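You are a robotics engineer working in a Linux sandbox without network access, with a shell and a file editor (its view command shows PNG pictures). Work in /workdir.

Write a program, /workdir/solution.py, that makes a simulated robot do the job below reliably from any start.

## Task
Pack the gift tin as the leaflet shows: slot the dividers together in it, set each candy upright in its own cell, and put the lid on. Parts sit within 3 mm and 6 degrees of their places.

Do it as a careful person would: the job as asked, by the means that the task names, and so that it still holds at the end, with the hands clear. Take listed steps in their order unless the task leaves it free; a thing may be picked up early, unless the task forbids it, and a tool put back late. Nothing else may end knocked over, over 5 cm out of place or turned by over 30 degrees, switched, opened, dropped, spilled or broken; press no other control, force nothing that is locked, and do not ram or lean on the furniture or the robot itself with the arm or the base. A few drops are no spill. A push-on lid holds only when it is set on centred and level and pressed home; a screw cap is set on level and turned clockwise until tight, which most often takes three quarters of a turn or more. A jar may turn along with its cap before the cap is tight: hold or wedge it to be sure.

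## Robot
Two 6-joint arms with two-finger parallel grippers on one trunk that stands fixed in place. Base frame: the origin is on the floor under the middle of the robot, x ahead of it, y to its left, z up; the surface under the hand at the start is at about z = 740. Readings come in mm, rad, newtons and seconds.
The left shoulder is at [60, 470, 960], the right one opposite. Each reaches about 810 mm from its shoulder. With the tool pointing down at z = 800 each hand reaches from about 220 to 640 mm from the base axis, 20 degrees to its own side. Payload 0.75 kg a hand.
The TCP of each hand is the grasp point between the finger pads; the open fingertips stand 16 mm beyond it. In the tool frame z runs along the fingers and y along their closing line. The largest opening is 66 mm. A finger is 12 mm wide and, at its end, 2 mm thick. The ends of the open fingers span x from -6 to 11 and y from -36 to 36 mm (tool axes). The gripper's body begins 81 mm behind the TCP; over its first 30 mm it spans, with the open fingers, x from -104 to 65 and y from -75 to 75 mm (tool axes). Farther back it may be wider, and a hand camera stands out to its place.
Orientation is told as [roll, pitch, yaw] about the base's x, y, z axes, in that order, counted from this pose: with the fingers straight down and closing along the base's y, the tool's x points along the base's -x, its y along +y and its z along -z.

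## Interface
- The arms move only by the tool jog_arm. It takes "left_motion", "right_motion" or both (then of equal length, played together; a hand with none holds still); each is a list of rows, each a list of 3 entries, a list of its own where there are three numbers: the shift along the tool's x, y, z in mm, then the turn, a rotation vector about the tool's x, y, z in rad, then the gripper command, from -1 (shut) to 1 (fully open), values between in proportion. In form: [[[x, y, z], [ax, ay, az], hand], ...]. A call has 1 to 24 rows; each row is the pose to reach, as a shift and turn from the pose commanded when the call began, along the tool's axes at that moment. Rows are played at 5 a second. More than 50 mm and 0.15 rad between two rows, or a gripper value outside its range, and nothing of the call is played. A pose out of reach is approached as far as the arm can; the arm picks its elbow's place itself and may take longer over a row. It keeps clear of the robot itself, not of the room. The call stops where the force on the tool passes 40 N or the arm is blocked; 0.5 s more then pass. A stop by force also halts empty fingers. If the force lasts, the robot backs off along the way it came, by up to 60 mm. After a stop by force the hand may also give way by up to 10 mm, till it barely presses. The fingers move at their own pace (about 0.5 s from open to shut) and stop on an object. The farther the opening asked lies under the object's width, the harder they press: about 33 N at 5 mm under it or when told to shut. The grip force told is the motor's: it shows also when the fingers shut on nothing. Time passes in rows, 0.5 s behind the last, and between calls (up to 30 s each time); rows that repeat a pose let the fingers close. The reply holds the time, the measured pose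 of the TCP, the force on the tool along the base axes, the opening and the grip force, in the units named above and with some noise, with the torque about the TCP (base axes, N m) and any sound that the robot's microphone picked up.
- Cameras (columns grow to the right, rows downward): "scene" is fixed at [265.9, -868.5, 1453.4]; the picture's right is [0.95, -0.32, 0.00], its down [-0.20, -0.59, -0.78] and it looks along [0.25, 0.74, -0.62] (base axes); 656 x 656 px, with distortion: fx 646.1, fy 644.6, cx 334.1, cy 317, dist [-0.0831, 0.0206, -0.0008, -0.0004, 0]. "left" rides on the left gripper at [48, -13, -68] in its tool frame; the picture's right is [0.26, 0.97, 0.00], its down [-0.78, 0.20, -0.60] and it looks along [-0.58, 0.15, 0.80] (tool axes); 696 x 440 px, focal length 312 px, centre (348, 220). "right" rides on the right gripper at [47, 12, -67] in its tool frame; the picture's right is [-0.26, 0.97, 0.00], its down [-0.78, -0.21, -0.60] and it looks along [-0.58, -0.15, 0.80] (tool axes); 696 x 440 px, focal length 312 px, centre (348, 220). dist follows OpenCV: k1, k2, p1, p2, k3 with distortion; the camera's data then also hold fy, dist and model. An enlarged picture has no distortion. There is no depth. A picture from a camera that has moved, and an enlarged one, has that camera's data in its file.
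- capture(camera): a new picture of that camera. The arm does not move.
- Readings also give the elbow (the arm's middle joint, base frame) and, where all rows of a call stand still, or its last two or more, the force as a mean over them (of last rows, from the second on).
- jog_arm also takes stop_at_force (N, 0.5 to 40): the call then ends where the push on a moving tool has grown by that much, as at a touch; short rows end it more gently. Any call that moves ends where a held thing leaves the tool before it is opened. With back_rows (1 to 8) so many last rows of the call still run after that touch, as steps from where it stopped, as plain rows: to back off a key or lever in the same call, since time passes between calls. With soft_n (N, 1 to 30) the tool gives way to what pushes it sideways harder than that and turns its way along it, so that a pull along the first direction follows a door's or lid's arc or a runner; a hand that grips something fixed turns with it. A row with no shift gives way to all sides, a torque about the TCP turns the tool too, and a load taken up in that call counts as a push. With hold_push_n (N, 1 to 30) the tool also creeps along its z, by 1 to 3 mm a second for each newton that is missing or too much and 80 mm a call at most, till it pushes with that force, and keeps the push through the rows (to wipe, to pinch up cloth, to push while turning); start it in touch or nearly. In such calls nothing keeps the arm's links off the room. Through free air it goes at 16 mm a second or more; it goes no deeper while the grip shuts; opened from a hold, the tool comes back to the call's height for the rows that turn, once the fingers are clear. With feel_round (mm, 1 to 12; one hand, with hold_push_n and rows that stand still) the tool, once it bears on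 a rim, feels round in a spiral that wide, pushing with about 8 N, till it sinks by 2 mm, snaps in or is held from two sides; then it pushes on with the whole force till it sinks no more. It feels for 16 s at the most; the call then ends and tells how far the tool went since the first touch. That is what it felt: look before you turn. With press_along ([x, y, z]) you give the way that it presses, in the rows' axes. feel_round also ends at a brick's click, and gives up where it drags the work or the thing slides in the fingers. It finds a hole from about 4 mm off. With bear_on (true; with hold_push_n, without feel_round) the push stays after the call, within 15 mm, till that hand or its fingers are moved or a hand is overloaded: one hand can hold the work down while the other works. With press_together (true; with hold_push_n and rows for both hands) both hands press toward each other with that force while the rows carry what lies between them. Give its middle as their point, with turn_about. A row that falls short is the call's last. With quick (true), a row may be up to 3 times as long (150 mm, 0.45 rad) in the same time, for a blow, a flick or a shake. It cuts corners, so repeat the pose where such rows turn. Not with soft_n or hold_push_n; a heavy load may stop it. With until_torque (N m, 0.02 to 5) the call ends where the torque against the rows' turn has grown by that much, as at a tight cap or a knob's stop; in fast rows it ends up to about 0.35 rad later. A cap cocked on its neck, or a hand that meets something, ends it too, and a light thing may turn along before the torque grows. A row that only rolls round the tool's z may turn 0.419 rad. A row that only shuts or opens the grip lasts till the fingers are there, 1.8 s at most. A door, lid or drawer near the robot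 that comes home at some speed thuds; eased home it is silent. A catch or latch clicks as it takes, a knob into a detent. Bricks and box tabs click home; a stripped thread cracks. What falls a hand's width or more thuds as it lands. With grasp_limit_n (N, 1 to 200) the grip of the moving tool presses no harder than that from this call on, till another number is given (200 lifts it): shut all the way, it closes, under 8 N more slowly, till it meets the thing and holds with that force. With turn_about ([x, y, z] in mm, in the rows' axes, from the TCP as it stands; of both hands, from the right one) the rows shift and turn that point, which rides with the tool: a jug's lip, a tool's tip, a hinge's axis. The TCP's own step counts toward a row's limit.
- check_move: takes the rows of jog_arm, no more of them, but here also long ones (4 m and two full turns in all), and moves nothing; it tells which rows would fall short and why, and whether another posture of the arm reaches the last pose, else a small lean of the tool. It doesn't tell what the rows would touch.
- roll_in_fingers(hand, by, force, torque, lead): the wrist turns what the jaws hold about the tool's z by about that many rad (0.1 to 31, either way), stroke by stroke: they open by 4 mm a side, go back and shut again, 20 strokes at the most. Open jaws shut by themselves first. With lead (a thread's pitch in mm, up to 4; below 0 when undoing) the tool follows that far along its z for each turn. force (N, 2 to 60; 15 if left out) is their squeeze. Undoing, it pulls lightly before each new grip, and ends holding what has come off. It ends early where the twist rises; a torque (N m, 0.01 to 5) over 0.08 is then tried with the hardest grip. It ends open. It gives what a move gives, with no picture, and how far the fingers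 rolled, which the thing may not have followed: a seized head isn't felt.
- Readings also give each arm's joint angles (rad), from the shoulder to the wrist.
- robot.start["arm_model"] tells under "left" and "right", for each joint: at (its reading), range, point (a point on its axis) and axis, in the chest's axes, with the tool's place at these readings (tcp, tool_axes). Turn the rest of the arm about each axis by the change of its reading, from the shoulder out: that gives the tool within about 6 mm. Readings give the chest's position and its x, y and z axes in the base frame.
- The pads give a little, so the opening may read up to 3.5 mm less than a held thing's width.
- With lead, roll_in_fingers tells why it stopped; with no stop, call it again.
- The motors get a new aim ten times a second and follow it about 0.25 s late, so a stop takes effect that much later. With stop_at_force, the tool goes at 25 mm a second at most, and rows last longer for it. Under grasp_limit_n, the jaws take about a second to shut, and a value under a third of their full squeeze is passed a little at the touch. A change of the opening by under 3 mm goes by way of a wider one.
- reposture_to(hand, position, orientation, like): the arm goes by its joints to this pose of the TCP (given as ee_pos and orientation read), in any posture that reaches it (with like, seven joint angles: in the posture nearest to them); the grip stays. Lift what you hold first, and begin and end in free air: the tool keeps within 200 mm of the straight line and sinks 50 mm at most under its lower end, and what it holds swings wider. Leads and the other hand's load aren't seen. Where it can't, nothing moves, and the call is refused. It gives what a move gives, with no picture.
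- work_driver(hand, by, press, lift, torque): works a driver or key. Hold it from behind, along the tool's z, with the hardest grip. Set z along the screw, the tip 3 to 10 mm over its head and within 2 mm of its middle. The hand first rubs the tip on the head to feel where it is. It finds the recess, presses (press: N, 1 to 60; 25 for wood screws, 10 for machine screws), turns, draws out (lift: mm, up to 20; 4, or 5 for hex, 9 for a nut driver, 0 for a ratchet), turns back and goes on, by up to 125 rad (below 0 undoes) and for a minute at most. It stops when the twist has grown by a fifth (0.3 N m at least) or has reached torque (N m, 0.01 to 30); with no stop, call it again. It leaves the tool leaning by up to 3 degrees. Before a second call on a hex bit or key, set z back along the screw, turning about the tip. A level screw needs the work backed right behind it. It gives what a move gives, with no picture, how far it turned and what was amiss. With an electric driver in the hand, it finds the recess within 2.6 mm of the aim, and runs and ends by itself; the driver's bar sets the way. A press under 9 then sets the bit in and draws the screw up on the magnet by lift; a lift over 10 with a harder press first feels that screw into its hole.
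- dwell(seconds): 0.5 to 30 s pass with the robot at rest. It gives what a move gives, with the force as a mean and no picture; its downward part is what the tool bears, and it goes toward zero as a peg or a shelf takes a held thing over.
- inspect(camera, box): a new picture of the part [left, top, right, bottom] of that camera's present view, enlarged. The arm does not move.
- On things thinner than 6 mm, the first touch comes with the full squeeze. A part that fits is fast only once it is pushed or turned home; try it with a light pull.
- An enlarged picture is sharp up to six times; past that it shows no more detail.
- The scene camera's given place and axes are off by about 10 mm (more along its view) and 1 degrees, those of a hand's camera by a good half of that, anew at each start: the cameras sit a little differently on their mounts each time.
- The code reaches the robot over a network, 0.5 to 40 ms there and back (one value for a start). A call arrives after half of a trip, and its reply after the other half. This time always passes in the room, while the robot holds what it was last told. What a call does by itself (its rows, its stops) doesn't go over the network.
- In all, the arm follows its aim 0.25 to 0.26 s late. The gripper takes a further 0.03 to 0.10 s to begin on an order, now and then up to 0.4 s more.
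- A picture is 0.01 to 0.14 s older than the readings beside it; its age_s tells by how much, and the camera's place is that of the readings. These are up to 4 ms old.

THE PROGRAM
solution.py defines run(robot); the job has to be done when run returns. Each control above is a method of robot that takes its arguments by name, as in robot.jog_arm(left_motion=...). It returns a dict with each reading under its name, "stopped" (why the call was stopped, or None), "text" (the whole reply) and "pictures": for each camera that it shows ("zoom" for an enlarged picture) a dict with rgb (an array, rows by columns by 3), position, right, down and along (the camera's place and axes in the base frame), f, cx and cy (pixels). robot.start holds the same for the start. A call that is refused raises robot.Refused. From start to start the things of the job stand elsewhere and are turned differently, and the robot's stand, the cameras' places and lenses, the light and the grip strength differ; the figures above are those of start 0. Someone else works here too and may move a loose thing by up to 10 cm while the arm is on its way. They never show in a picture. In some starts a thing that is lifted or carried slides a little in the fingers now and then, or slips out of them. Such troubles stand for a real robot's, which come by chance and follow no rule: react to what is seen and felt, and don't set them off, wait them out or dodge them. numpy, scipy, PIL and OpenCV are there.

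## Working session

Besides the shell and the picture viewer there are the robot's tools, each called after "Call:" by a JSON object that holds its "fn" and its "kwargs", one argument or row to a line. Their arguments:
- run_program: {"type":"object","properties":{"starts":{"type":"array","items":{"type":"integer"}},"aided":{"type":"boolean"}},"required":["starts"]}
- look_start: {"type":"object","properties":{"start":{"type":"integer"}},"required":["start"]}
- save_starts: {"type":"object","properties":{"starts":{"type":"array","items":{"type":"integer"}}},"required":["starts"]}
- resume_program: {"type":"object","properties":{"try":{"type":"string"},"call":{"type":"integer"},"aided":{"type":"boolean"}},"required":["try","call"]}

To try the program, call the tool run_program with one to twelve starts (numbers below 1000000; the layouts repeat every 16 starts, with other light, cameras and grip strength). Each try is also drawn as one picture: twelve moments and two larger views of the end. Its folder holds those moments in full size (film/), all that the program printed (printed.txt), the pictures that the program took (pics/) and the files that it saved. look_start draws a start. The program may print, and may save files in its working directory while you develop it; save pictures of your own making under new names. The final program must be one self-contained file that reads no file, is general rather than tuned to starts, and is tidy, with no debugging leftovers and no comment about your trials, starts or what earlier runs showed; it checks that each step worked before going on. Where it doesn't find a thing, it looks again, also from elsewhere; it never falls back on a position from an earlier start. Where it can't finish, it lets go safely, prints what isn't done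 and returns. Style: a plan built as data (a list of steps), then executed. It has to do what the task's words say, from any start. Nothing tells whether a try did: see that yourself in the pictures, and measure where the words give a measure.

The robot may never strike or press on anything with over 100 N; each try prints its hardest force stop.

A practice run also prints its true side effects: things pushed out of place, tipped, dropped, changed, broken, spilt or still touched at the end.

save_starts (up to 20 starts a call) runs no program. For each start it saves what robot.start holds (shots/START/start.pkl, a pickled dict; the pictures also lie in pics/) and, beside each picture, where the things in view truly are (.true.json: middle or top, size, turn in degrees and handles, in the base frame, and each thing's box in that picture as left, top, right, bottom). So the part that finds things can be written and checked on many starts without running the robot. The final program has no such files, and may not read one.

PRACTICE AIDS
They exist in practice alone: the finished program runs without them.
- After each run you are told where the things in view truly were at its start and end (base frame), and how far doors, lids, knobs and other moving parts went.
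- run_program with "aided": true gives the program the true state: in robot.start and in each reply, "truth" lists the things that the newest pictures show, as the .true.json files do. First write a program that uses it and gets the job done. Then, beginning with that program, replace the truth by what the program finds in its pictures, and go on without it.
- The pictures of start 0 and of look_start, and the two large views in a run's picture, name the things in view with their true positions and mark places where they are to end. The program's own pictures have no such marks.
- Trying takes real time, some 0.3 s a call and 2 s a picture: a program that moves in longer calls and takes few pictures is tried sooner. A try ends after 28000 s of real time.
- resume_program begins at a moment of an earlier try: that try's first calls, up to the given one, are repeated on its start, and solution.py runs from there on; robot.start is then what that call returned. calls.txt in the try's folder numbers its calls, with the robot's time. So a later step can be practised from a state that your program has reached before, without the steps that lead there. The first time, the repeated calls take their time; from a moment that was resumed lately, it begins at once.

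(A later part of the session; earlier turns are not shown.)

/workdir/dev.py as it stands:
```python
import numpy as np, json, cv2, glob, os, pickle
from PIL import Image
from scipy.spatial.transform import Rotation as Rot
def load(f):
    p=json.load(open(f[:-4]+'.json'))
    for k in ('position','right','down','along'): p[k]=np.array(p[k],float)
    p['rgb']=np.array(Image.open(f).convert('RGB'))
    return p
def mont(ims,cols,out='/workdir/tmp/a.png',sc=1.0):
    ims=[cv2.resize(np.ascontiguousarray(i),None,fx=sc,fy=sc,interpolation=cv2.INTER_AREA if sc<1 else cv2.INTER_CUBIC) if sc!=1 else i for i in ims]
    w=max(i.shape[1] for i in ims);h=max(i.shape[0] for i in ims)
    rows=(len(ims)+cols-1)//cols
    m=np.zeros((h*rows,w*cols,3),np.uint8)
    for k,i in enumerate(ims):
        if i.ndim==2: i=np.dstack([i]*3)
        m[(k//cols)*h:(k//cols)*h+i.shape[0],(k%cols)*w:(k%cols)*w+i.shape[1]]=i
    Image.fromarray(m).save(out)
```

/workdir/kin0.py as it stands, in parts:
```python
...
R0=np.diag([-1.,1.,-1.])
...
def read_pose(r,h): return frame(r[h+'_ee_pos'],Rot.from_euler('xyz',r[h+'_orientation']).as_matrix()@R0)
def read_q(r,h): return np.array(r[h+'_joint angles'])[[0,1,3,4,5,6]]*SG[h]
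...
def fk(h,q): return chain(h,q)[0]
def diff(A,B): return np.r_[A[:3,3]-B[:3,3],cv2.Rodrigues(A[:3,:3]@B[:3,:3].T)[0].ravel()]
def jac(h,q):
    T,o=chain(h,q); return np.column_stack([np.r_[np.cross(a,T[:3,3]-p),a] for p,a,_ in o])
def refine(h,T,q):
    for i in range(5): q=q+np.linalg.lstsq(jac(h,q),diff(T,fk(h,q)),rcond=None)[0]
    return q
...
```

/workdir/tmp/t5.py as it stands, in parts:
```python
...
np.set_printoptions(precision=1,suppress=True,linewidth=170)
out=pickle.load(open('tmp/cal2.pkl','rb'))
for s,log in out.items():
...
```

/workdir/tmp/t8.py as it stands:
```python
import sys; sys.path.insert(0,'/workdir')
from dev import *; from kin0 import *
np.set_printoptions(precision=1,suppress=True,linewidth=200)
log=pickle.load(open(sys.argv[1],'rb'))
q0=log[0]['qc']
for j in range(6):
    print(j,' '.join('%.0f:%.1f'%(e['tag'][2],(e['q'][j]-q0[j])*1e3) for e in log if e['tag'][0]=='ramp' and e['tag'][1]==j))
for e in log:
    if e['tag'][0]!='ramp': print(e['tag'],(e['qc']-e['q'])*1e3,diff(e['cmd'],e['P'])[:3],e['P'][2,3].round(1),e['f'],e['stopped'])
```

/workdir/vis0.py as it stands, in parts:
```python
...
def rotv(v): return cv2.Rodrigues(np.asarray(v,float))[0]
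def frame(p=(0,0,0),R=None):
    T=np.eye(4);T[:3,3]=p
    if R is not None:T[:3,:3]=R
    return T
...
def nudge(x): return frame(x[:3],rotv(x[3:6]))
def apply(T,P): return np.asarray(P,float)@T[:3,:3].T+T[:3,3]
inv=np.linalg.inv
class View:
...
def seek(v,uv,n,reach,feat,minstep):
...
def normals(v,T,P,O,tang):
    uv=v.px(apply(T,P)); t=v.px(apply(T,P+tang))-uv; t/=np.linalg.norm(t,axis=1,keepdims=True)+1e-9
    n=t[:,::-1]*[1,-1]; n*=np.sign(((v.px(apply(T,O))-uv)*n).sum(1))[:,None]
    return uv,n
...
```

```bash
cd /workdir; python3 tmp/t8.py runs/008_start15/log.pkl
```

```text
0 0:0.5 1:0.3 2:0.2 3:0.4 4:0.8 5:1.0 6:0.9 7:1.3 8:3.5 9:3.8 10:6.2 11:6.5 12:6.7 11:6.8 10:6.8 9:7.1 8:7.1 7:6.9 6:6.8 5:5.0 4:5.0 3:3.6 2:3.5 1:2.7 0:2.6 -1:2.4 -2:1.9 -3:1.4 -4:-0.6 -5:-0.6 -6:-4.0 -7:-4.8 -8:-5.0 -9:-5.7 -10:-6.5 -11:-7.5 -12:-8.8 -11:-9.0 -10:-9.0 -9:-9.0 -8:-9.1 -7:-9.0 -6:-9.0 -5:-7.8 -4:-6.7 -3:-6.4 -2:-6.4 -1:-5.0 0:-4.8
1 0:6.7 2:6.7 5:7.8 8:7.4 10:7.9 12:9.1 15:10.0 18:14.2 20:15.6 22:15.7 25:18.8 28:20.7 30:24.5 32:26.3 35:30.5 38:29.9 40:39.8 42:40.0 45:40.5 42:44.8 40:43.9 38:44.5 35:44.5 32:44.6 30:46.2 28:44.9 25:44.5 22:44.9 20:44.1 18:44.0 15:44.6 12:42.8 10:43.7 8:42.8 5:39.6 2:38.1 0:38.1 -2:38.4 -5:31.7 -8:30.8 -10:29.9 -12:28.6 -15:25.0 -18:24.5 -20:23.0 -22:21.2 -25:16.7 -28:13.4 -30:9.2 -32:9.0 -35:-3.2 -38:-3.3 -40:-4.5 -42:-2.7 -45:-8.7 -42:-10.6 -40:-9.8 -38:-9.6 -35:-11.2 -32:-11.0 -30:-11.8 -28:-11.7 -25:-11.8 -22:-11.3 -20:-11.0 -18:-11.8 -15:-12.0 -12:-11.4 -10:-12.7 -8:-11.4 -5:-11.5 -2:-11.5 0:-7.2
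2 0:1.2 2:1.2 3:0.2 4:1.5 6:-2.1 8:-1.2 9:-0.3 10:2.0 12:2.8 14:2.8 15:2.8 16:7.2 18:9.4 20:16.7 21:18.9 22:19.0 24:18.3 25:19.1 24:18.9 22:18.7 20:18.8 19:16.3 18:17.3 16:17.0 14:15.3 13:8.8 12:10.2 10:8.4 8:3.5 7:3.6 6:1.4 4:3.1 2:-5.0 1:-5.8 -0:-5.9 -2:-5.4 -4:-6.6 -5:-6.2 -6:-6.8 -8:-12.1 -10:-13.1 -11:-12.7 -12:-19.1 -14:-19.3 -16:-18.2 -17:-21.1 -18:-19.7 -20:-25.9 -22:-32.4 -23:-33.2 -24:-30.9 -25:-32.6 -24:-32.0 -22:-32.5 -20:-24.1 -19:-22.7 -18:-19.4 -16:-19.6 -14:-19.1 -13:-20.7 -12:-13.7 -10:-10.7 -8:-10.5 -7:-9.7 -6:-14.7 -4:-14.7 -2:-14.7 -1:-7.9
3 0:6.0 2:6.0 3:7.0 4:9.0 6:10.3 8:10.3 9:10.3 10:10.3 12:10.2 14:21.0 14:20.0 12:20.0 11:18.7 10:16.6 8:16.6 6:15.0 5:15.0 4:12.7 2:11.1 0:11.1 -1:7.3 -2:6.0 -4:6.0 -6:3.8 -7:3.8 -8:3.8 -10:3.8 -12:-1.3 -13:-1.3 -14:-1.3 -12:-1.3 -11:-1.3 -10:-1.3 -8:-1.3 -6:-1.3 -5:-1.3 -4:-1.3 -2:-1.2 -0:-1.2
4 0:5.8 2:5.5 3:2.4 4:9.7 6:9.9 8:10.1 9:9.6 10:8.6 12:14.5 14:15.1 14:15.3 12:15.8 11:16.0 10:16.5 8:16.8 6:14.6 5:15.8 4:6.1 2:6.9 0:6.5 -1:6.5 -2:6.9 -4:1.0 -6:-0.5 -7:-0.2 -8:-2.3 -10:-2.0 -12:-1.7 -13:-7.2 -14:-7.2 -12:-9.4 -11:-7.2 -10:-11.0 -8:-7.1 -6:-4.8 -5:-4.5 -4:-4.5 -2:-4.5 -0:-4.7
5 0:-3.3 2:-3.4 3:-2.5 4:-2.6 6:6.3 8:6.4 9:6.4 10:6.6 12:6.6 14:9.8 14:9.8 12:9.8 11:10.0 10:10.0 8:10.0 6:10.1 5:6.3 4:6.0 2:6.6 0:6.7 -1:4.6 -2:-3.2 -4:-1.9 -6:-2.5 -7:-2.6 -8:-10.3 -10:-10.4 -12:-8.4 -13:-8.4 -14:-10.5 -12:-10.3 -11:-10.1 -10:-10.1 -8:-10.1 -6:-9.9 -5:-10.8 -4:-10.8 -2:-6.7 -0:-6.8
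go [-0.9  3.7 -1.1 -2.4 -4.5  8.8] [-0.4 -1.2 -1.7] 851.7 [-3.8, 7.3, -0.3] None
loop [ 10.9 -23.    6.3   1.1   0.1   8.6] [2.5 3.8 7.7] 822.3 [4.5, -2.3, -0.9] None
loop [ 10.8 -19.5   9.3   5.9   9.   -2.6] [-2.8  4.7  2.6] 897.4 [3.3, -1.6, -1.1] None
loop [ -3.4  -2.7  11.3  -7.6 -10.6  10.7] [-3.2 -1.1 -1.8] 851.8 [-4.1, 6.8, -0.6] None
loop [  4.7 -31.1  18.7   0.5  -6.9   7.7] [-0.7  2.5  8.1] 821.9 [5.6, -2.5, -0.6] None
loop [  1.  -19.3   9.8  11.1   9.1 -15.5] [-3.5  3.2  2.4] 897.6 [3.2, -0.6, -0.6] None
loop [ -2.7  12.7 -14.8  -7.6   0.1   6.5] [-1.  -3.9 -2.6] 852.6 [-3.4, 6.7, -0.3] None
loop [  5.1 -24.5   5.9   3.    3.1  -2.4] [1.4 2.1 8.4] 821.6 [3.7, -1.8, -1.5] None
loop [  3.7 -17.3  15.1   8.7   2.5 -11.3] [-4.1  3.7  0.6] 899.4 [3.4, -1.1, -0.5] None
loop [-0.8  0.8 -5.7 -7.6  2.8 11.4] [-1.1 -1.8  1.2] 848.8 [-5.2, 6.0, -1.0] None
loop [  0.7 -19.6   1.6   6.5   2.   -9. ] [2.  0.5 7.4] 822.6 [5.1, -2.5, -1.6] None
loop [  5.  -21.9  16.2   6.4   6.4 -10.8] [-5.   3.9  1.5] 898.5 [4.4, -1.0, -0.8] None
loop [-3.2  3.5 -2.  -6.7 -1.5 10.7] [-2.3 -2.  -1.3] 851.3 [-3.6, 6.6, -0.3] None
loop [  3.7 -22.7   7.1   3.7   2.9   2.8] [0.6 2.  7.4] 822.6 [4.8, -2.2, -2.1] None
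loop [  1.5 -19.   12.8   8.8   6.4 -17.6] [-4.1  3.1  1.6] 898.4 [3.4, -1.9, -1.0] None
loop [ -4.4   9.5 -12.   -6.7   2.4   9.6] [-2.1 -3.5 -1.7] 851.7 [-3.6, 7.0, -0.2] None
loop [ -1.6 -23.2   8.3   4.4  -2.3  -8. ] [ 0.3 -0.1  7.3] 822.7 [4.0, -2.3, -1.2] None
loop [  1.3 -14.2   8.2  11.7   7.6 -12.5] [-2.9  3.2  1.5] 898.5 [3.5, -1.6, 0.2] None
loop [ -1.8  14.3 -23.7  -5.4   7.8   6.8] [ 0.2 -4.1 -0.9] 850.9 [-4.0, 6.7, -0.3] None
go [  6.  -11.2   8.3   4.8   6.5  -1.6] [-2.6  3.5  0.8] 899.2 [4.1, -0.4, -0.6] None
go [ 7.3  1.7 -2.7 16.1 -7.6 -6.5] [ 1.7  5.1 -0.1] 800.1 [-3.7, -1.1, 1.5] None
go [ -3.3 -18.1  18.7  18.4 -11.2 -21.2] [-3.5  1.   1.1] 798.9 [3.7, -0.1, -1.4] None
touch [  6.2  71.9   7.9  28.2 -63.2 -15.6] [ -6.6   2.8 -16.3] 756.3 [-1.6, -1.6, 7.0] stopped in row 12 (left hand): the force on the tool changed by as much as was asked; the commanded pose now lies on the row's line, as far along as the tool got
hold [ 0.  -0.3  0.7 -0.2 -1.4  0.3] [0. 0. 0.] 756.3 [-2.5, -1.7, 2.8] None
push [ -0.6  17.8   0.1  -1.5 -17.9  -1. ] [-0.1 -0.1 -3.9] 756.2 [-7.0, 1.9, 21.4] None
push [  0.6  36.9  -0.8 -13.4 -36.   11.7] [-0.1 -0.5 -8. ] 756.3 [-2.7, 0.2, 6.5] stopped in row 1 (left hand): the force on the tool passed its limit at 46 N (the readings are from after the stop); the commanded pose is now the measured one
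push [  0.5  55.1  -1.5 -15.5 -53.3  13.7] [ -0.1  -0.5 -11.9] 756.2 [-6.5, 0.7, 21.6] None
push [  1.2  74.   -3.3 -21.2 -70.5  20.1] [  0.1  -0.5 -15.9] 756.2 [-2.8, -1.3, 11.8] stopped in row 1 (left hand): the force on the tool passed its limit at 47 N (the readings are from after the stop); the commanded pose is now the measured one
push [ -4.1  92.9  -6.2  -6.4 -83.8  -0.1] [ -0.1  -0.7 -19.8] 756.1 [-5.6, 1.6, 24.9] None
push [  -4.3  112.7   -8.1   -9.5 -101.7    0.9] [  0.   -0.7 -24. ] 756.3 [-1.9, 0.3, 7.6] stopped in row 1 (left hand): the force on the tool passed its limit at 48 N (the readings are from after the stop); the commanded pose is now the measured one
up [ -3.6  93.3  -5.8  -9.9 -99.6   1.8] [  2.8  -0.6 -19.9] 756.2 [1.9, 0.7, -4.3] None
up [  -3.4   91.6   -3.6   -8.8 -101.1    0.9] [  2.8  -0.5 -19.7] 760.0 [0.2, -0.6, -3.1] None
up [ -2.8  90.3  -1.4  -7.2 -98.9   1. ] [  1.9  -0.4 -19.6] 763.9 [2.0, 1.3, -3.9] None
up [  -2.7   91.7   -1.3   -6.7 -102.5    0.6] [  2.6  -0.4 -19.9] 768.2 [1.2, 1.4, -3.6] None
up [  -2.6   93.5   -0.    -6.1 -105.5   -0.9] [  2.7  -0.3 -20.4] 772.7 [1.2, -0.5, -5.1] None
up [  -3.4   92.4   -0.3   -5.  -102.2   -2.8] [  2.7  -0.5 -20.1] 776.4 [1.3, 0.3, -4.0] None
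up [  -1.9   91.6    1.2   -4.7 -104.9   -3.6] [  3.   -0.2 -20.1] 780.4 [-0.2, -0.9, -3.6] None
up [  -1.8   87.1    1.3   -6.8 -103.4    0.3] [  3.9  -0.3 -19.1] 783.4 [-0.5, -0.3, -4.2] None
up [  -2.3   92.1    0.1   -6.1 -105.1   -0.8] [  4.3  -0.4 -20. ] 788.3 [0.0, 0.5, -3.3] None
up [  -1.2   88.6    0.5   -5.5 -102.2   -0.4] [  4.4  -0.2 -19.3] 791.6 [-0.9, 0.4, -3.8] None
go [ -3.3  19.7  26.6 -10.8 -58.5  -4.2] [ -1.   -5.8 -18.6] 918.6 [-4.6, 6.0, -2.0] None
go [  0.8  30.7  33.2 -12.8 -67.4   0.6] [ -1.   -2.3 -26.3] 876.3 [1.5, -1.7, 2.3] None
far [  13481.2   52564.6 -110658.    62967.6   43945.4  -73064.2] [150.8 -82.1  19.5] 880.5 [-1.6, 3.0, -0.9] None
hold [ -4786.3  25850.6 -49494.  -15212.1  30759.8  16349. ] [150.6 -82.   19.3] 880.7 [-2.7, 2.4, 0.5] None
back [ 209.3  381.4 -787.3  -16.6  371.3  217.5] [148.5 -88.4  25.4] 824.6 [3.2, -4.6, -0.7] None
```

```bash
cd /workdir; python3 - <<'E'
import pickle
log=pickle.load(open('runs/008_start15/log.pkl','rb'))
for e in log[-3:-1]: print([l for l in e['text'].split('\n') if not l.startswith(('left_','right_','chest'))])
E
cat > solution.py <<'E'
import sys; sys.path.insert(0,'/workdir')
import pickle
from kin0 import *
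def tool(p,yaw,lean=0): return frame(p,rotv((0,0,np.radians(yaw)))@rotv((0,-np.radians(lean),0))@R0)
def run(robot):
  out=[]
  for h,sg in (('left',1),('right',-1)):
    S=dict(cmd=read_pose(robot.start,h),q=read_q(robot.start,h),g=-1.)
    def play(Ts,**k):
        I=inv(S['cmd']); rows=[[(I@T)[:3,3].tolist(),cv2.Rodrigues((I@T)[:3,:3])[0].ravel().tolist(),S['g']] for T in Ts]
        r=robot.jog_arm(**{h+'_motion':rows},**k); S['cmd']=Ts[-1]
        P=read_pose(r,h); S['P']=P; S['q']=refine(h,P,read_q(r,h)); S['qc']=refine(h,S['cmd'],S['q'])
    def line(T,step=30,**k):
        A=S['cmd'];d=diff(T,A);n=int(max(1,np.ceil(np.linalg.norm(d[:3])/step),np.ceil(np.linalg.norm(d[3:])/.13)))
        play([frame(A[:3,3]+d[:3]*i/n,rotv(d[3:]*i/n)@A[:3,:3]) for i in range(1,n+1)],**k)
    if h=='left': robot.jog_arm(right_motion=[[[0,-20.*i,0],[0,0,0],1] for i in range(1,6)])
    else: S['cmd']=S['cmd']@frame((0,-100,0))
    rng=np.random.default_rng(2)
    for trial in range(24):
        mode='ABCD'[trial%4]
        T=tool([340,sg*20,850]+rng.uniform(-15,15,3),sg*rng.uniform(-60,0),rng.uniform(0,10))
        line(frame(rng.uniform(-20,20,3)+[0,0,40])@T,step=45); line(T)
        E=[diff(T,S['P'])]
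        qt=refine(h,T,S['q'])
        up=np.array([3,10,4,4,3,4])*1e-3; dn=np.array([3,25,6,4,3,4])*1e-3
        for it in range(8):
            e=qt-S['q']; lag=S['qc']-S['q']
            if mode=='A': play([fk(h,S['qc']+e)])
            elif mode in 'BD':
                J=jac(h,S['q'])/np.array([.5,.5,.8,.006,.006,.004])[:,None]
                e=np.linalg.solve(J.T@J+np.eye(6)/.008**2,J.T@J@e)
                act=np.linalg.norm(J*e,axis=0)>0.5
                want=np.where(e>0,np.maximum(lag,0.7*up),np.minimum(lag,-0.7*dn))
                qc=np.where(act,S['q']+want+e*(0.8 if it<3 else 0.6),S['qc'])
                if mode=='B': play([fk(h,qc)])
                else: play([fk(h,qc),fk(h,qc),fk(h,(qc+S['q']+e)/2)])
            else:
                if it==0: mid=qt+(up-dn)/2
                else: mid=mid+0.7*e
                a=(up+dn)/2*1.3
                play([fk(h,mid+a*k) for k in (1,-1,.85,-.85,.7,-.7,.5,-.5,0)])
            E.append(diff(T,S['P']))
        out.append((h,mode,np.array(E)))
    line(tool([300,sg*300,950],0))
  pickle.dump(out,open('log.pkl','wb'))
E
cat > tmp/t9.py <<'E'
import sys,pickle,numpy as np
np.set_printoptions(precision=1,suppress=True,linewidth=200)
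out=sum((pickle.load(open(f,'rb')) for f in sys.argv[1:]),[])
for m in sorted({o[1] for o in out}):
    E=np.array([o[2] for o in out if o[1]==m])
    xy=np.linalg.norm(E[...,:2],axis=2);z=abs(E[...,2]);yw=abs(E[...,5])*1e3;tl=np.linalg.norm(E[...,3:5],axis=2)*1e3
    ok=np.maximum.accumulate((xy<.6)&(z<1.2)&(yw<5)&(tl<9),axis=1)
    print(m,'xy',np.median(xy,0),'z',np.median(z,0),'yaw',np.median(yw,0),'tilt',np.median(tl,0),'ok',ok.mean(0))
E
```

```text
['clock: 304.8', 'left hand out of reach, approached as far as the arm can: row 3 (row 3: joint 2 at its end (1 is at the shoulder); short by 27.0 mm and 0.0 rad)', "left joints allow a turn about the tool's z of: [3.665, -2.443]", 'stops so far: 3, the hardest at 48 N']
['clock: 305.7', "left joints allow a turn about the tool's z of: [3.665, -2.443]", 'stops so far: 3, the hardest at 48 N']
```

Call:
{"fn": "run_program", "kwargs": {
  "starts": [15,7],
  "aided": true
}}

```text
start 15: the program ran to its end; ended at 580 s after 483 calls; force stops 0; side effects: none; picture: runs/009_start15/film.png
truly, at the start (base frame, mm): gift tin middle [487.0, 121.0, 761.0], turned 0.0 degrees; short divider middle [374.0, 432.0, 756.0], turned -9.0 degrees; long divider middle [367.0, 393.0, 756.0], turned -9.0 degrees; short divider middle [361.0, 353.0, 756.0], turned -9.0 degrees; long divider middle [354.0, 314.0, 756.0], turned -9.0 degrees; pecan praline middle [295.0, -174.0, 755.0], turned -59.0 degrees; divinity candy middle [622.0, -196.0, 755.0], turned 90.0 degrees; pecan chocolate middle [522.0, -105.0, 759.0], turned 136.0 degrees; pecan praline middle [610.0, -325.0, 755.0], turned 44.0 degrees; foil truffle middle [287.0, -13.0, 755.0], turned 42.0 degrees; pecan praline middle [372.0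, -322.0, 755.0], turned -162.0 degrees; pecan chocolate middle [305.0, 109.0, 755.0], turned -177.0 degrees; divinity candy middle [637.0, 119.0, 755.0], turned 69.0 degrees; pecan praline middle [627.0, 49.0, 755.0], turned -21.0 degrees; window lid middle [647.0, 397.0, 759.0], turned -9.0 degrees; candy tray middle [475.0, -170.0, 744.0], turned -90.0 degrees
truly, at the end (base frame, mm): gift tin middle [487.0, 121.0, 761.0], turned 0.0 degrees; short divider middle [374.0, 432.0, 756.0], turned -9.0 degrees; long divider middle [367.0, 393.0, 756.0], turned -9.0 degrees; short divider middle [361.0, 353.0, 756.0], turned -9.0 degrees; long divider middle [354.0, 314.0, 756.0], turned -9.0 degrees; pecan praline middle [295.0, -174.0, 755.0], turned -59.0 degrees; divinity candy middle [622.0, -196.0, 755.0], turned 90.0 degrees; pecan chocolate middle [522.0, -105.0, 759.0], turned 136.0 degrees; pecan praline middle [610.0, -325.0, 755.0], turned 44.0 degrees; foil truffle middle [287.0, -13.0, 755.0], turned 42.0 degrees; pecan praline middle [372.0, -322.0, 755.0], turned -162.0 degrees; pecan chocolate middle [305.0, 109.0, 755.0], turned -177.0 degrees; divinity candy middle [637.0, 119.0, 755.0], turned 69.0 degrees; pecan praline middle [627.0, 49.0, 755.0], turned -21.0 degrees; window lid middle [647.0, 397.0, 759.0], turned -9.0 degrees; divider block middle [364.0, 373.0, 747.0], turned -99.0 degrees

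start 7: the program ran to its end; ended at 584 s after 483 calls; force stops 0; side effects: none; picture: runs/009_start7/film.png
truly, at the start (base frame, mm): gift tin middle [561.0, 142.0, 761.0], turned -180.0 degrees; short divider middle [424.0, 405.0, 756.0], turned -20.0 degrees; long divider middle [410.0, 367.0, 756.0], turned -20.0 degrees; short divider middle [397.0, 329.0, 756.0], turned -20.0 degrees; long divider middle [383.0, 292.0, 756.0], turned -20.0 degrees; pecan praline middle [434.0, -324.0, 755.0], turned -172.0 degrees; divinity candy middle [654.0, -320.0, 755.0], turned 134.0 degrees; pecan chocolate middle [386.0, 111.0, 755.0], turned -65.0 degrees; pecan praline middle [535.0, -158.0, 759.0], turned -110.0 degrees; foil truffle middle [316.0, 69.0, 755.0], turned -164.0 degrees; pecan praline middle [314.0, -74.0, 755.0], turned 98.0 degrees; pecan chocolate middle [598.0, 1.0, 755.0], turned 25.0 degrees; divinity candy middle [572.0, -89.0, 759.0], turned 3.0 degrees; pecan praline middle [685.0, -229.0, 755.0], turned -56.0 degrees; window lid middle [734.0, 407.0, 759.0], turned -4.0 degrees; candy tray middle [473.0, -169.0, 744.0], turned -90.0 degrees
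truly, at the end (base frame, mm): gift tin middle [561.0, 142.0, 761.0], turned -180.0 degrees; short divider middle [424.0, 405.0, 756.0], turned -20.0 degrees; long divider middle [410.0, 367.0, 756.0], turned -20.0 degrees; short divider middle [397.0, 329.0, 756.0], turned -20.0 degrees; long divider middle [383.0, 292.0, 756.0], turned -20.0 degrees; pecan praline middle [434.0, -324.0, 755.0], turned -172.0 degrees; divinity candy middle [654.0, -320.0, 755.0], turned 134.0 degrees; pecan chocolate middle [386.0, 111.0, 755.0], turned -65.0 degrees; pecan praline middle [535.0, -158.0, 759.0], turned -110.0 degrees; foil truffle middle [316.0, 69.0, 755.0], turned -164.0 degrees; pecan praline middle [314.0, -74.0, 755.0], turned 98.0 degrees; pecan chocolate middle [598.0, 1.0, 755.0], turned 25.0 degrees; divinity candy middle [572.0, -89.0, 759.0], turned 3.0 degrees; pecan praline middle [685.0, -229.0, 755.0], turned -56.0 degrees; window lid middle [734.0, 407.0, 759.0], turned -4.0 degrees; divider block middle [404.0, 348.0, 747.0], turned -110.0 degrees
```

```bash
cd /workdir; python3 tmp/t9.py runs/009_*/log.pkl
```

```text
A xy [2.8 0.9 1.2 1.5 1.3 1.2 0.8 0.9 1.2] z [6.7 0.7 1.2 1.3 1.8 1.5 1.4 1.2 1.4] yaw [1.6 1.6 1.4 1.6 2.1 1.8 1.3 1.4 1.7] tilt [11.2  4.5  4.   5.6  5.   5.1  3.3  3.4  5.1] ok [0.  0.2 0.3 0.3 0.3 0.5 0.6 0.6 0.6]
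B xy [2.6 1.3 1.2 1.1 0.9 1.1 0.9 0.8 0.8] z [6.4 1.3 0.9 0.9 0.8 0.8 0.9 0.8 0.8] yaw [1.8 1.3 1.3 1.7 2.1 2.  1.4 1.2 1.6] tilt [11.2  6.8  4.9  4.7  4.4  5.1  3.7  4.4  4.9] ok [0.  0.  0.1 0.3 0.4 0.5 0.5 0.7 0.8]
C xy [2.2 1.1 1.  0.9 0.7 0.9 0.8 0.9 1.2] z [6.6 2.8 2.1 1.6 1.1 1.3 1.2 1.  1.4] yaw [1.1 1.6 1.4 1.2 1.3 1.4 1.1 1.1 1.7] tilt [10.1  7.2  4.8  3.1  3.2  2.7  2.5  2.7  4.1] ok [0.  0.  0.1 0.1 0.5 0.6 0.7 0.7 0.8]
D xy [2.4 0.9 0.7 0.7 0.6 0.5 0.7 0.7 0.7] z [6.  1.1 1.2 1.  0.7 0.7 0.7 0.7 0.8] yaw [1.7 0.9 1.  1.1 0.9 0.9 1.  1.  1.1] tilt [10.1  6.6  7.   6.   7.8  7.1  7.1  8.3  7.7] ok [0.  0.2 0.2 0.4 0.4 0.5 0.5 0.5 0.6]
```

```bash
cd /workdir; cat > tmp/t10.py <<'E'
import sys; sys.path.insert(0,'/workdir')
from dev import *
out=pickle.load(open('tmp/cal2.pkl','rb'))
E=[e for e in out[13] if e['h']=='left']
ims=[]
for e in (E[39],E[41]):
    im=cv2.resize((255*(e['pic']['rgb'][60:400,60:660]/255.)**0.6).astype(np.uint8),None,fx=2,fy=2,interpolation=cv2.INTER_CUBIC)
    for x in range(100,660,50): cv2.putText(im,str(x),((x-60)*2,12),0,.4,(255,0,0)); cv2.line(im,((x-60)*2,0),((x-60)*2,20),(255,0,0))
    for y in range(100,400,50): cv2.putText(im,str(y),(0,(y-60)*2),0,.4,(255,0,0)); cv2.line(im,(0,(y-60)*2),(20,(y-60)*2),(255,0,0))
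    ims.append(im); print(e['r']['left_gripper_width'])
mont(ims,1)
E
python3 tmp/t10.py
```

```text
66.2
32.9
```

View /workdir/tmp/a.png

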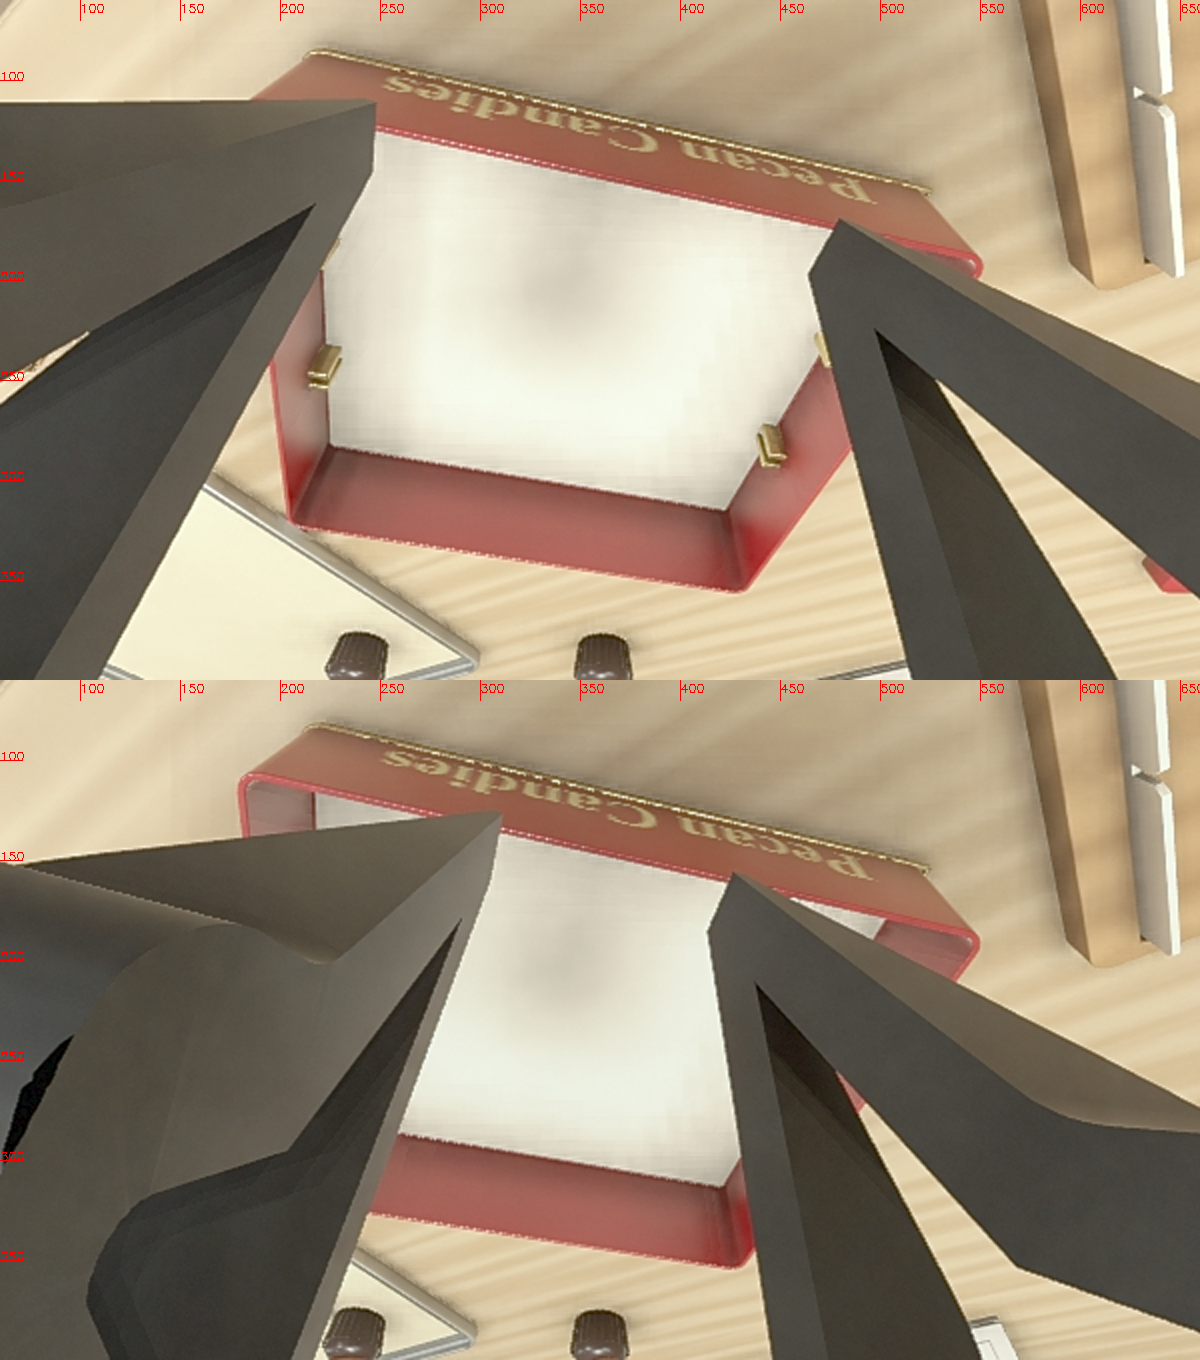

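```bash
cd /workdir; cat > tmp/t11.py <<'E'
import sys; sys.path.insert(0,'/workdir')
from dev import *; from kin0 import *
from scipy.optimize import least_squares
np.set_printoptions(precision=2,suppress=True,linewidth=170)
out=pickle.load(open('tmp/cal2.pkl','rb'))
def lines(m):
    # y measured outward from half the opening
    A=m[0:3];A2=np.r_[m[3:5],-10];B=m[5:8];C=m[8:11];C2=np.r_[m[11:13],-35]
    return [(A,A2,.08,1),(B,C,.2,.85),(C,C2,.06,1)]
def pts(m,w):
    P=[];T=[];O=[]
    for sg in (1,-1):
        for k,(a,b,t0,t1) in enumerate(lines(m)):
            t=np.linspace(t0,t1,14 if k!=1 else 8)[:,None]
            P.append((a+t*(b-a)+[0,w/2,0])*[1,sg,1]);T.append(np.tile((b-a)*[1,sg,1]/np.linalg.norm(b-a),(len(t),1)));O.append(np.tile(np.array([[1,.3,0],[0,-1,.3],[-1,-1,0]][k])*[1,sg,1],(len(t),1)))
    return np.vstack(P),np.vstack(T),np.vstack(O)
G=[]
for s in out:
    for h in ('left','right'):
        E=[e for e in out[s] if e['h']==h]; x=E[0]['x']; M=[inv(e['P'])@e['vT'] for e in E]
        M0=frame(np.median([m[:3,3] for m in M],0),Rot.from_matrix([m[:3,:3] for m in M]).mean().as_matrix())
        Mk=frame(x[12:15])@M0@nudge(np.r_[0,0,0,x[15:18]/57.3])
        G.append(dict(M=Mk,sig=np.array([.5,.5,1.5,.003,.003,.003]),V=[(View(e['pic']),e['r'][h+'_gripper_width']) for e in E[36:42]],n=(s,h)))
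g=G[0]; v=g['V'][0][0]
obs=[(66.2,-1,(247.5,111),(246.5,146),(60,111),(111,400)),(66.2,1,(480,169),(464.5,197),(660,268),(513,400)),(32.9,-1,(311,126),(305,160),(74,152),(206,400)),(32.9,1,(427,156),(414,186),(660,272),(447,400))]
m0=np.array([6,2,16,14,13,6,0,16,-6,0,16,-16,6.])
def r0(m):
    o=[]
    for w,sg,B,C,a,c in obs:
        f=lambda p:v.px(apply(inv(g['M']),(p+[0,w/2,0])*[1,sg,1]))
        L=lines(m); o+=list(f(L[1][0])-B)+list(f(L[1][1])-C)
        for l,q in ((L[0],a),(L[0],B),(L[2],c)):
            p0,p1=f(l[0]),f(l[1]);d=(p1-p0)/np.linalg.norm(p1-p0);o.append(d[0]*(q[1]-p0[1])-d[1]*(q[0]-p0[0]))
    return np.r_[o,(m-m0)*.05]
m=least_squares(r0,m0).x;print(m,r0(m).std())
lum=lambda a:-np.log(a.sum(-1)+40)
X=np.zeros((len(G),6))
for reach in (14,8,4,3):
    D=[]
    for k,g in enumerate(G):
        for v,w in g['V']:
            P,T,O=pts(m,w); uv,n=normals(v,inv(g['M']@nudge(X[k])),P,P+O,T)
            off,ok=seek(v,uv,n,reach,lum,0.4); ok&=(uv>4).all(1)&(uv<[690,435]).all(1)
            D.append((k,v,w,uv+off[:,None]*n,n,ok))
    def res(x):
        mm=x[:13];XX=x[13:].reshape(-1,6)
        return np.concatenate([((v.px(apply(inv(G[k]['M']@nudge(XX[k])),pts(mm,w)[0]))-e)*n).sum(1)[ok] for k,v,w,e,n,ok in D]+[XX[k]/g['sig']*.5 for k,g in enumerate(G)]+[(mm-m0)*.05,[(mm[2]-mm[7])*3,(mm[5]-mm[0])*1]])
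    r=least_squares(res,np.r_[m,X.ravel()],loss='soft_l1',f_scale=.4,x_scale='jac',max_nfev=12);m=r.x[:13];X=r.x[13:].reshape(-1,6)
    print(reach,m,np.median(abs(r.fun))*1.48)
for k,g in enumerate(G): print(g['n'],diff(g['M']@nudge(X[k]),g['M'])*[1,1,1,57,57,57],(g['M']@nudge(X[k]))[:3,3])
pickle.dump({g['n']:g['M']@nudge(X[k]) for k,g in enumerate(G)},open('tmp/mounts.pkl','wb'))
E
time python3 tmp/t11.py
```

```text
[  5.4    6.02  17.86  10.43  19.65   5.6    1.33  21.54  -4.31   0.97  20.52 -28.49   8.31] 1.9952457403156394
14 [  5.36   5.41  17.69  10.71  18.27  13.18   0.89  20.54  -4.54   0.7   19.78 -27.65   7.78] 0.7699138433867904
8 [  5.47   3.7   17.7   10.91  16.05  23.9    0.08  18.79  -4.23   0.03  18.94 -26.04   6.55] 0.38834689526277083
4 [  5.48   3.71  17.72  10.91  16.04   5.24   0.1   18.76  -4.23   0.03  18.93 -26.03   6.54] 0.3769164824156542
3 [  5.67   2.01  18.62  11.51  14.19   5.72   0.09  18.63  -4.12  -0.03  18.4  -23.51   5.36] 0.18628943102778336
(13, 'left') [-0.8   0.81  0.5  -0.11 -0.21  0.19] [ 37.19 -14.56 -63.22]
(13, 'right') [-1.55 -0.56  0.55  0.06 -0.06  0.2 ] [ 40.87  12.8  -61.24]
(2, 'left') [-1.3   1.14  1.36 -0.03  0.08  0.15] [ 47.49  -8.21 -64.02]
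(2, 'right') [-1.14  0.82  2.91 -0.14  0.1   0.54] [ 49.84  14.72 -54.91]
(16, 'left') [ 1.51 -0.09  5.9  -0.37 -0.4   0.33] [ 42.95  -8.42 -64.92]
(16, 'right') [-1.93 -0.21 -0.94  0.06  0.07  0.28] [ 42.45  10.87 -68.25]
real	0m11.903s
user	0m14.949s
sys	0m0.220s
```

```bash
cd /workdir; ls; ls runs tmp; cat dev.py; cat lib0.py; cat kin0.py
```

```text
__pycache__
dev.py
kin0.py
lib0.py
pics
runs
shots
solution.py
start0
tmp
vis0.py
runs:
002_start1
003_start10
004_start10
005_start13
006_start13
006_start16
006_start2
007_start5
008_start15
009_start15
009_start7

tmp:
a.png
b.png
c.png
cal.pkl
cal2.pkl
m0.png
m1.png
m2.png
m3.png
mont.py
mounts.pkl
t1.py
t10.py
t11.py
t2.py
t3.py
t4.py
t5.py
t6.py
t7.py
t8.py
t9.py
tr.py
import numpy as np, json, cv2, glob, os, pickle
from PIL import Image
from scipy.spatial.transform import Rotation as Rot
def load(f):
    p=json.load(open(f[:-4]+'.json'))
    for k in ('position','right','down','along'): p[k]=np.array(p[k],float)
    p['rgb']=np.array(Image.open(f).convert('RGB'))
    return p
def mont(ims,cols,out='/workdir/tmp/a.png',sc=1.0):
    ims=[cv2.resize(np.ascontiguousarray(i),None,fx=sc,fy=sc,interpolation=cv2.INTER_AREA if sc<1 else cv2.INTER_CUBIC) if sc!=1 else i for i in ims]
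    w=max(i.shape[1] for i in ims);h=max(i.shape[0] for i in ims)
    rows=(len(ims)+cols-1)//cols
    m=np.zeros((h*rows,w*cols,3),np.uint8)
    for k,i in enumerate(ims):
        if i.ndim==2: i=np.dstack([i]*3)
        m[(k//cols)*h:(k//cols)*h+i.shape[0],(k%cols)*w:(k%cols)*w+i.shape[1]]=i
    Image.fromarray(m).save(out)
import numpy as np, pickle, time
from scipy.spatial.transform import Rotation as Rot
from PIL import Image
R0=np.diag([-1.,1.,-1.])
SH={'left':np.array([60.,470,960]),'right':np.array([60.,-470,960])}
def rz(a): return Rot.from_euler('z',a).as_matrix()
def pose(r,h):
    return np.array(r[h+'_ee_pos'],float), Rot.from_euler('xyz',r[h+'_orientation']).as_matrix()@R0
def ori(yaw,lean=0):
    return rz(np.radians(yaw))@Rot.from_euler('y',-np.radians(lean)).as_matrix()@R0
class Arm:
    def __init__(s,robot,h):
        s.robot=robot;s.h=h;s.r=robot.start;s.p,s.R=pose(s.r,h);s.g=1.
        s.cp,s.cR=s.p.copy(),s.R.copy()
    def call(s,rows,**k):
        s.r=s.robot.jog_arm(**{s.h+'_motion':rows},**k)
        s.p,s.R=pose(s.r,s.h)
        return s.r
    def cmd(s,p,R,g=None,step=25,hold=1,**k):
        if g is None: g=s.g
        d=s.cR.T@(np.array(p,float)-s.cp); w=Rot.from_matrix(s.cR.T@R).as_rotvec()
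        n=int(max(1,np.ceil(np.linalg.norm(d)/step),np.ceil(np.linalg.norm(w)/0.12)))
        if n+hold>24:
            s.cmd(s.cp+s.cR@d/2,s.cR@Rot.from_rotvec(w/2).as_matrix(),g,step,0,**k)
            return s.cmd(p,R,g,step,hold,**k)
        rows=[[(d*min(1,i/n)).tolist(),(w*min(1,i/n)).tolist(),g] for i in range(1,n+1+hold)]
        s.g=g
        r=s.call(rows,**k)
        s.cp,s.cR=np.array(p,float),R
        return r
    def err(s):
        return np.round(s.p-s.cp,1), np.round(np.degrees(Rot.from_matrix(s.R@s.cR.T).as_rotvec()),2)
def proj(p,X):
    d=np.array(X,float)-p['position']; z=d@p['along']
    return np.stack([p['cx']+p['f']*(d@p['right'])/z,p['cy']+p['f']*(d@p['down'])/z],-1)
def find(T,n): return [t for t in T if t['name']==n]
from vis0 import *
SH={'left':np.array([60.,470,960]),'right':np.array([60.,-470,960])}
R0=np.diag([-1.,1.,-1.])
SG={'left':np.array([-1,1,1,-1,1,-1.]),'right':np.ones(6)}
def read_pose(r,h): return frame(r[h+'_ee_pos'],Rot.from_euler('xyz',r[h+'_orientation']).as_matrix()@R0)
def read_q(r,h): return np.array(r[h+'_joint angles'])[[0,1,3,4,5,6]]*SG[h]
def chain(h,q):
    T=frame(SH[h]);out=[]
    for off,ax,a in (((0,0,0),2,q[0]),((0,0,0),1,q[1]),((60,0,300),1,q[2]-np.pi/2),((0,0,0),0,q[3]),((300,0,0),1,q[4]),((0,0,0),0,q[5])):
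        T=T@frame(off,rotv(np.eye(3)[ax]*a)); out.append((T[:3,3].copy(),T[:3,ax].copy(),T))
    return T@frame((200,0,0),np.array([[0,0,1.],[0,1,0],[-1,0,0]])),out
def fk(h,q): return chain(h,q)[0]
def diff(A,B): return np.r_[A[:3,3]-B[:3,3],cv2.Rodrigues(A[:3,:3]@B[:3,:3].T)[0].ravel()]
def jac(h,q):
    T,o=chain(h,q); return np.column_stack([np.r_[np.cross(a,T[:3,3]-p),a] for p,a,_ in o])
def refine(h,T,q):
    for i in range(5): q=q+np.linalg.lstsq(jac(h,q),diff(T,fk(h,q)),rcond=None)[0]
    return q
def grav(h,q):
    T,o=chain(h,q)
    ms=[(1,apply(o[1][2],[10,0,200]),0.8),(2,apply(o[2][2],[180,0,0]),0.75),(5,apply(T,[-10,0,-110]),0.75)]
    return np.array([sum(np.cross(c-p,[0,0,-9.81e-3*m])@a for l,c,m in ms if l>=j) for j,(p,a,_) in enumerate(o)])
```

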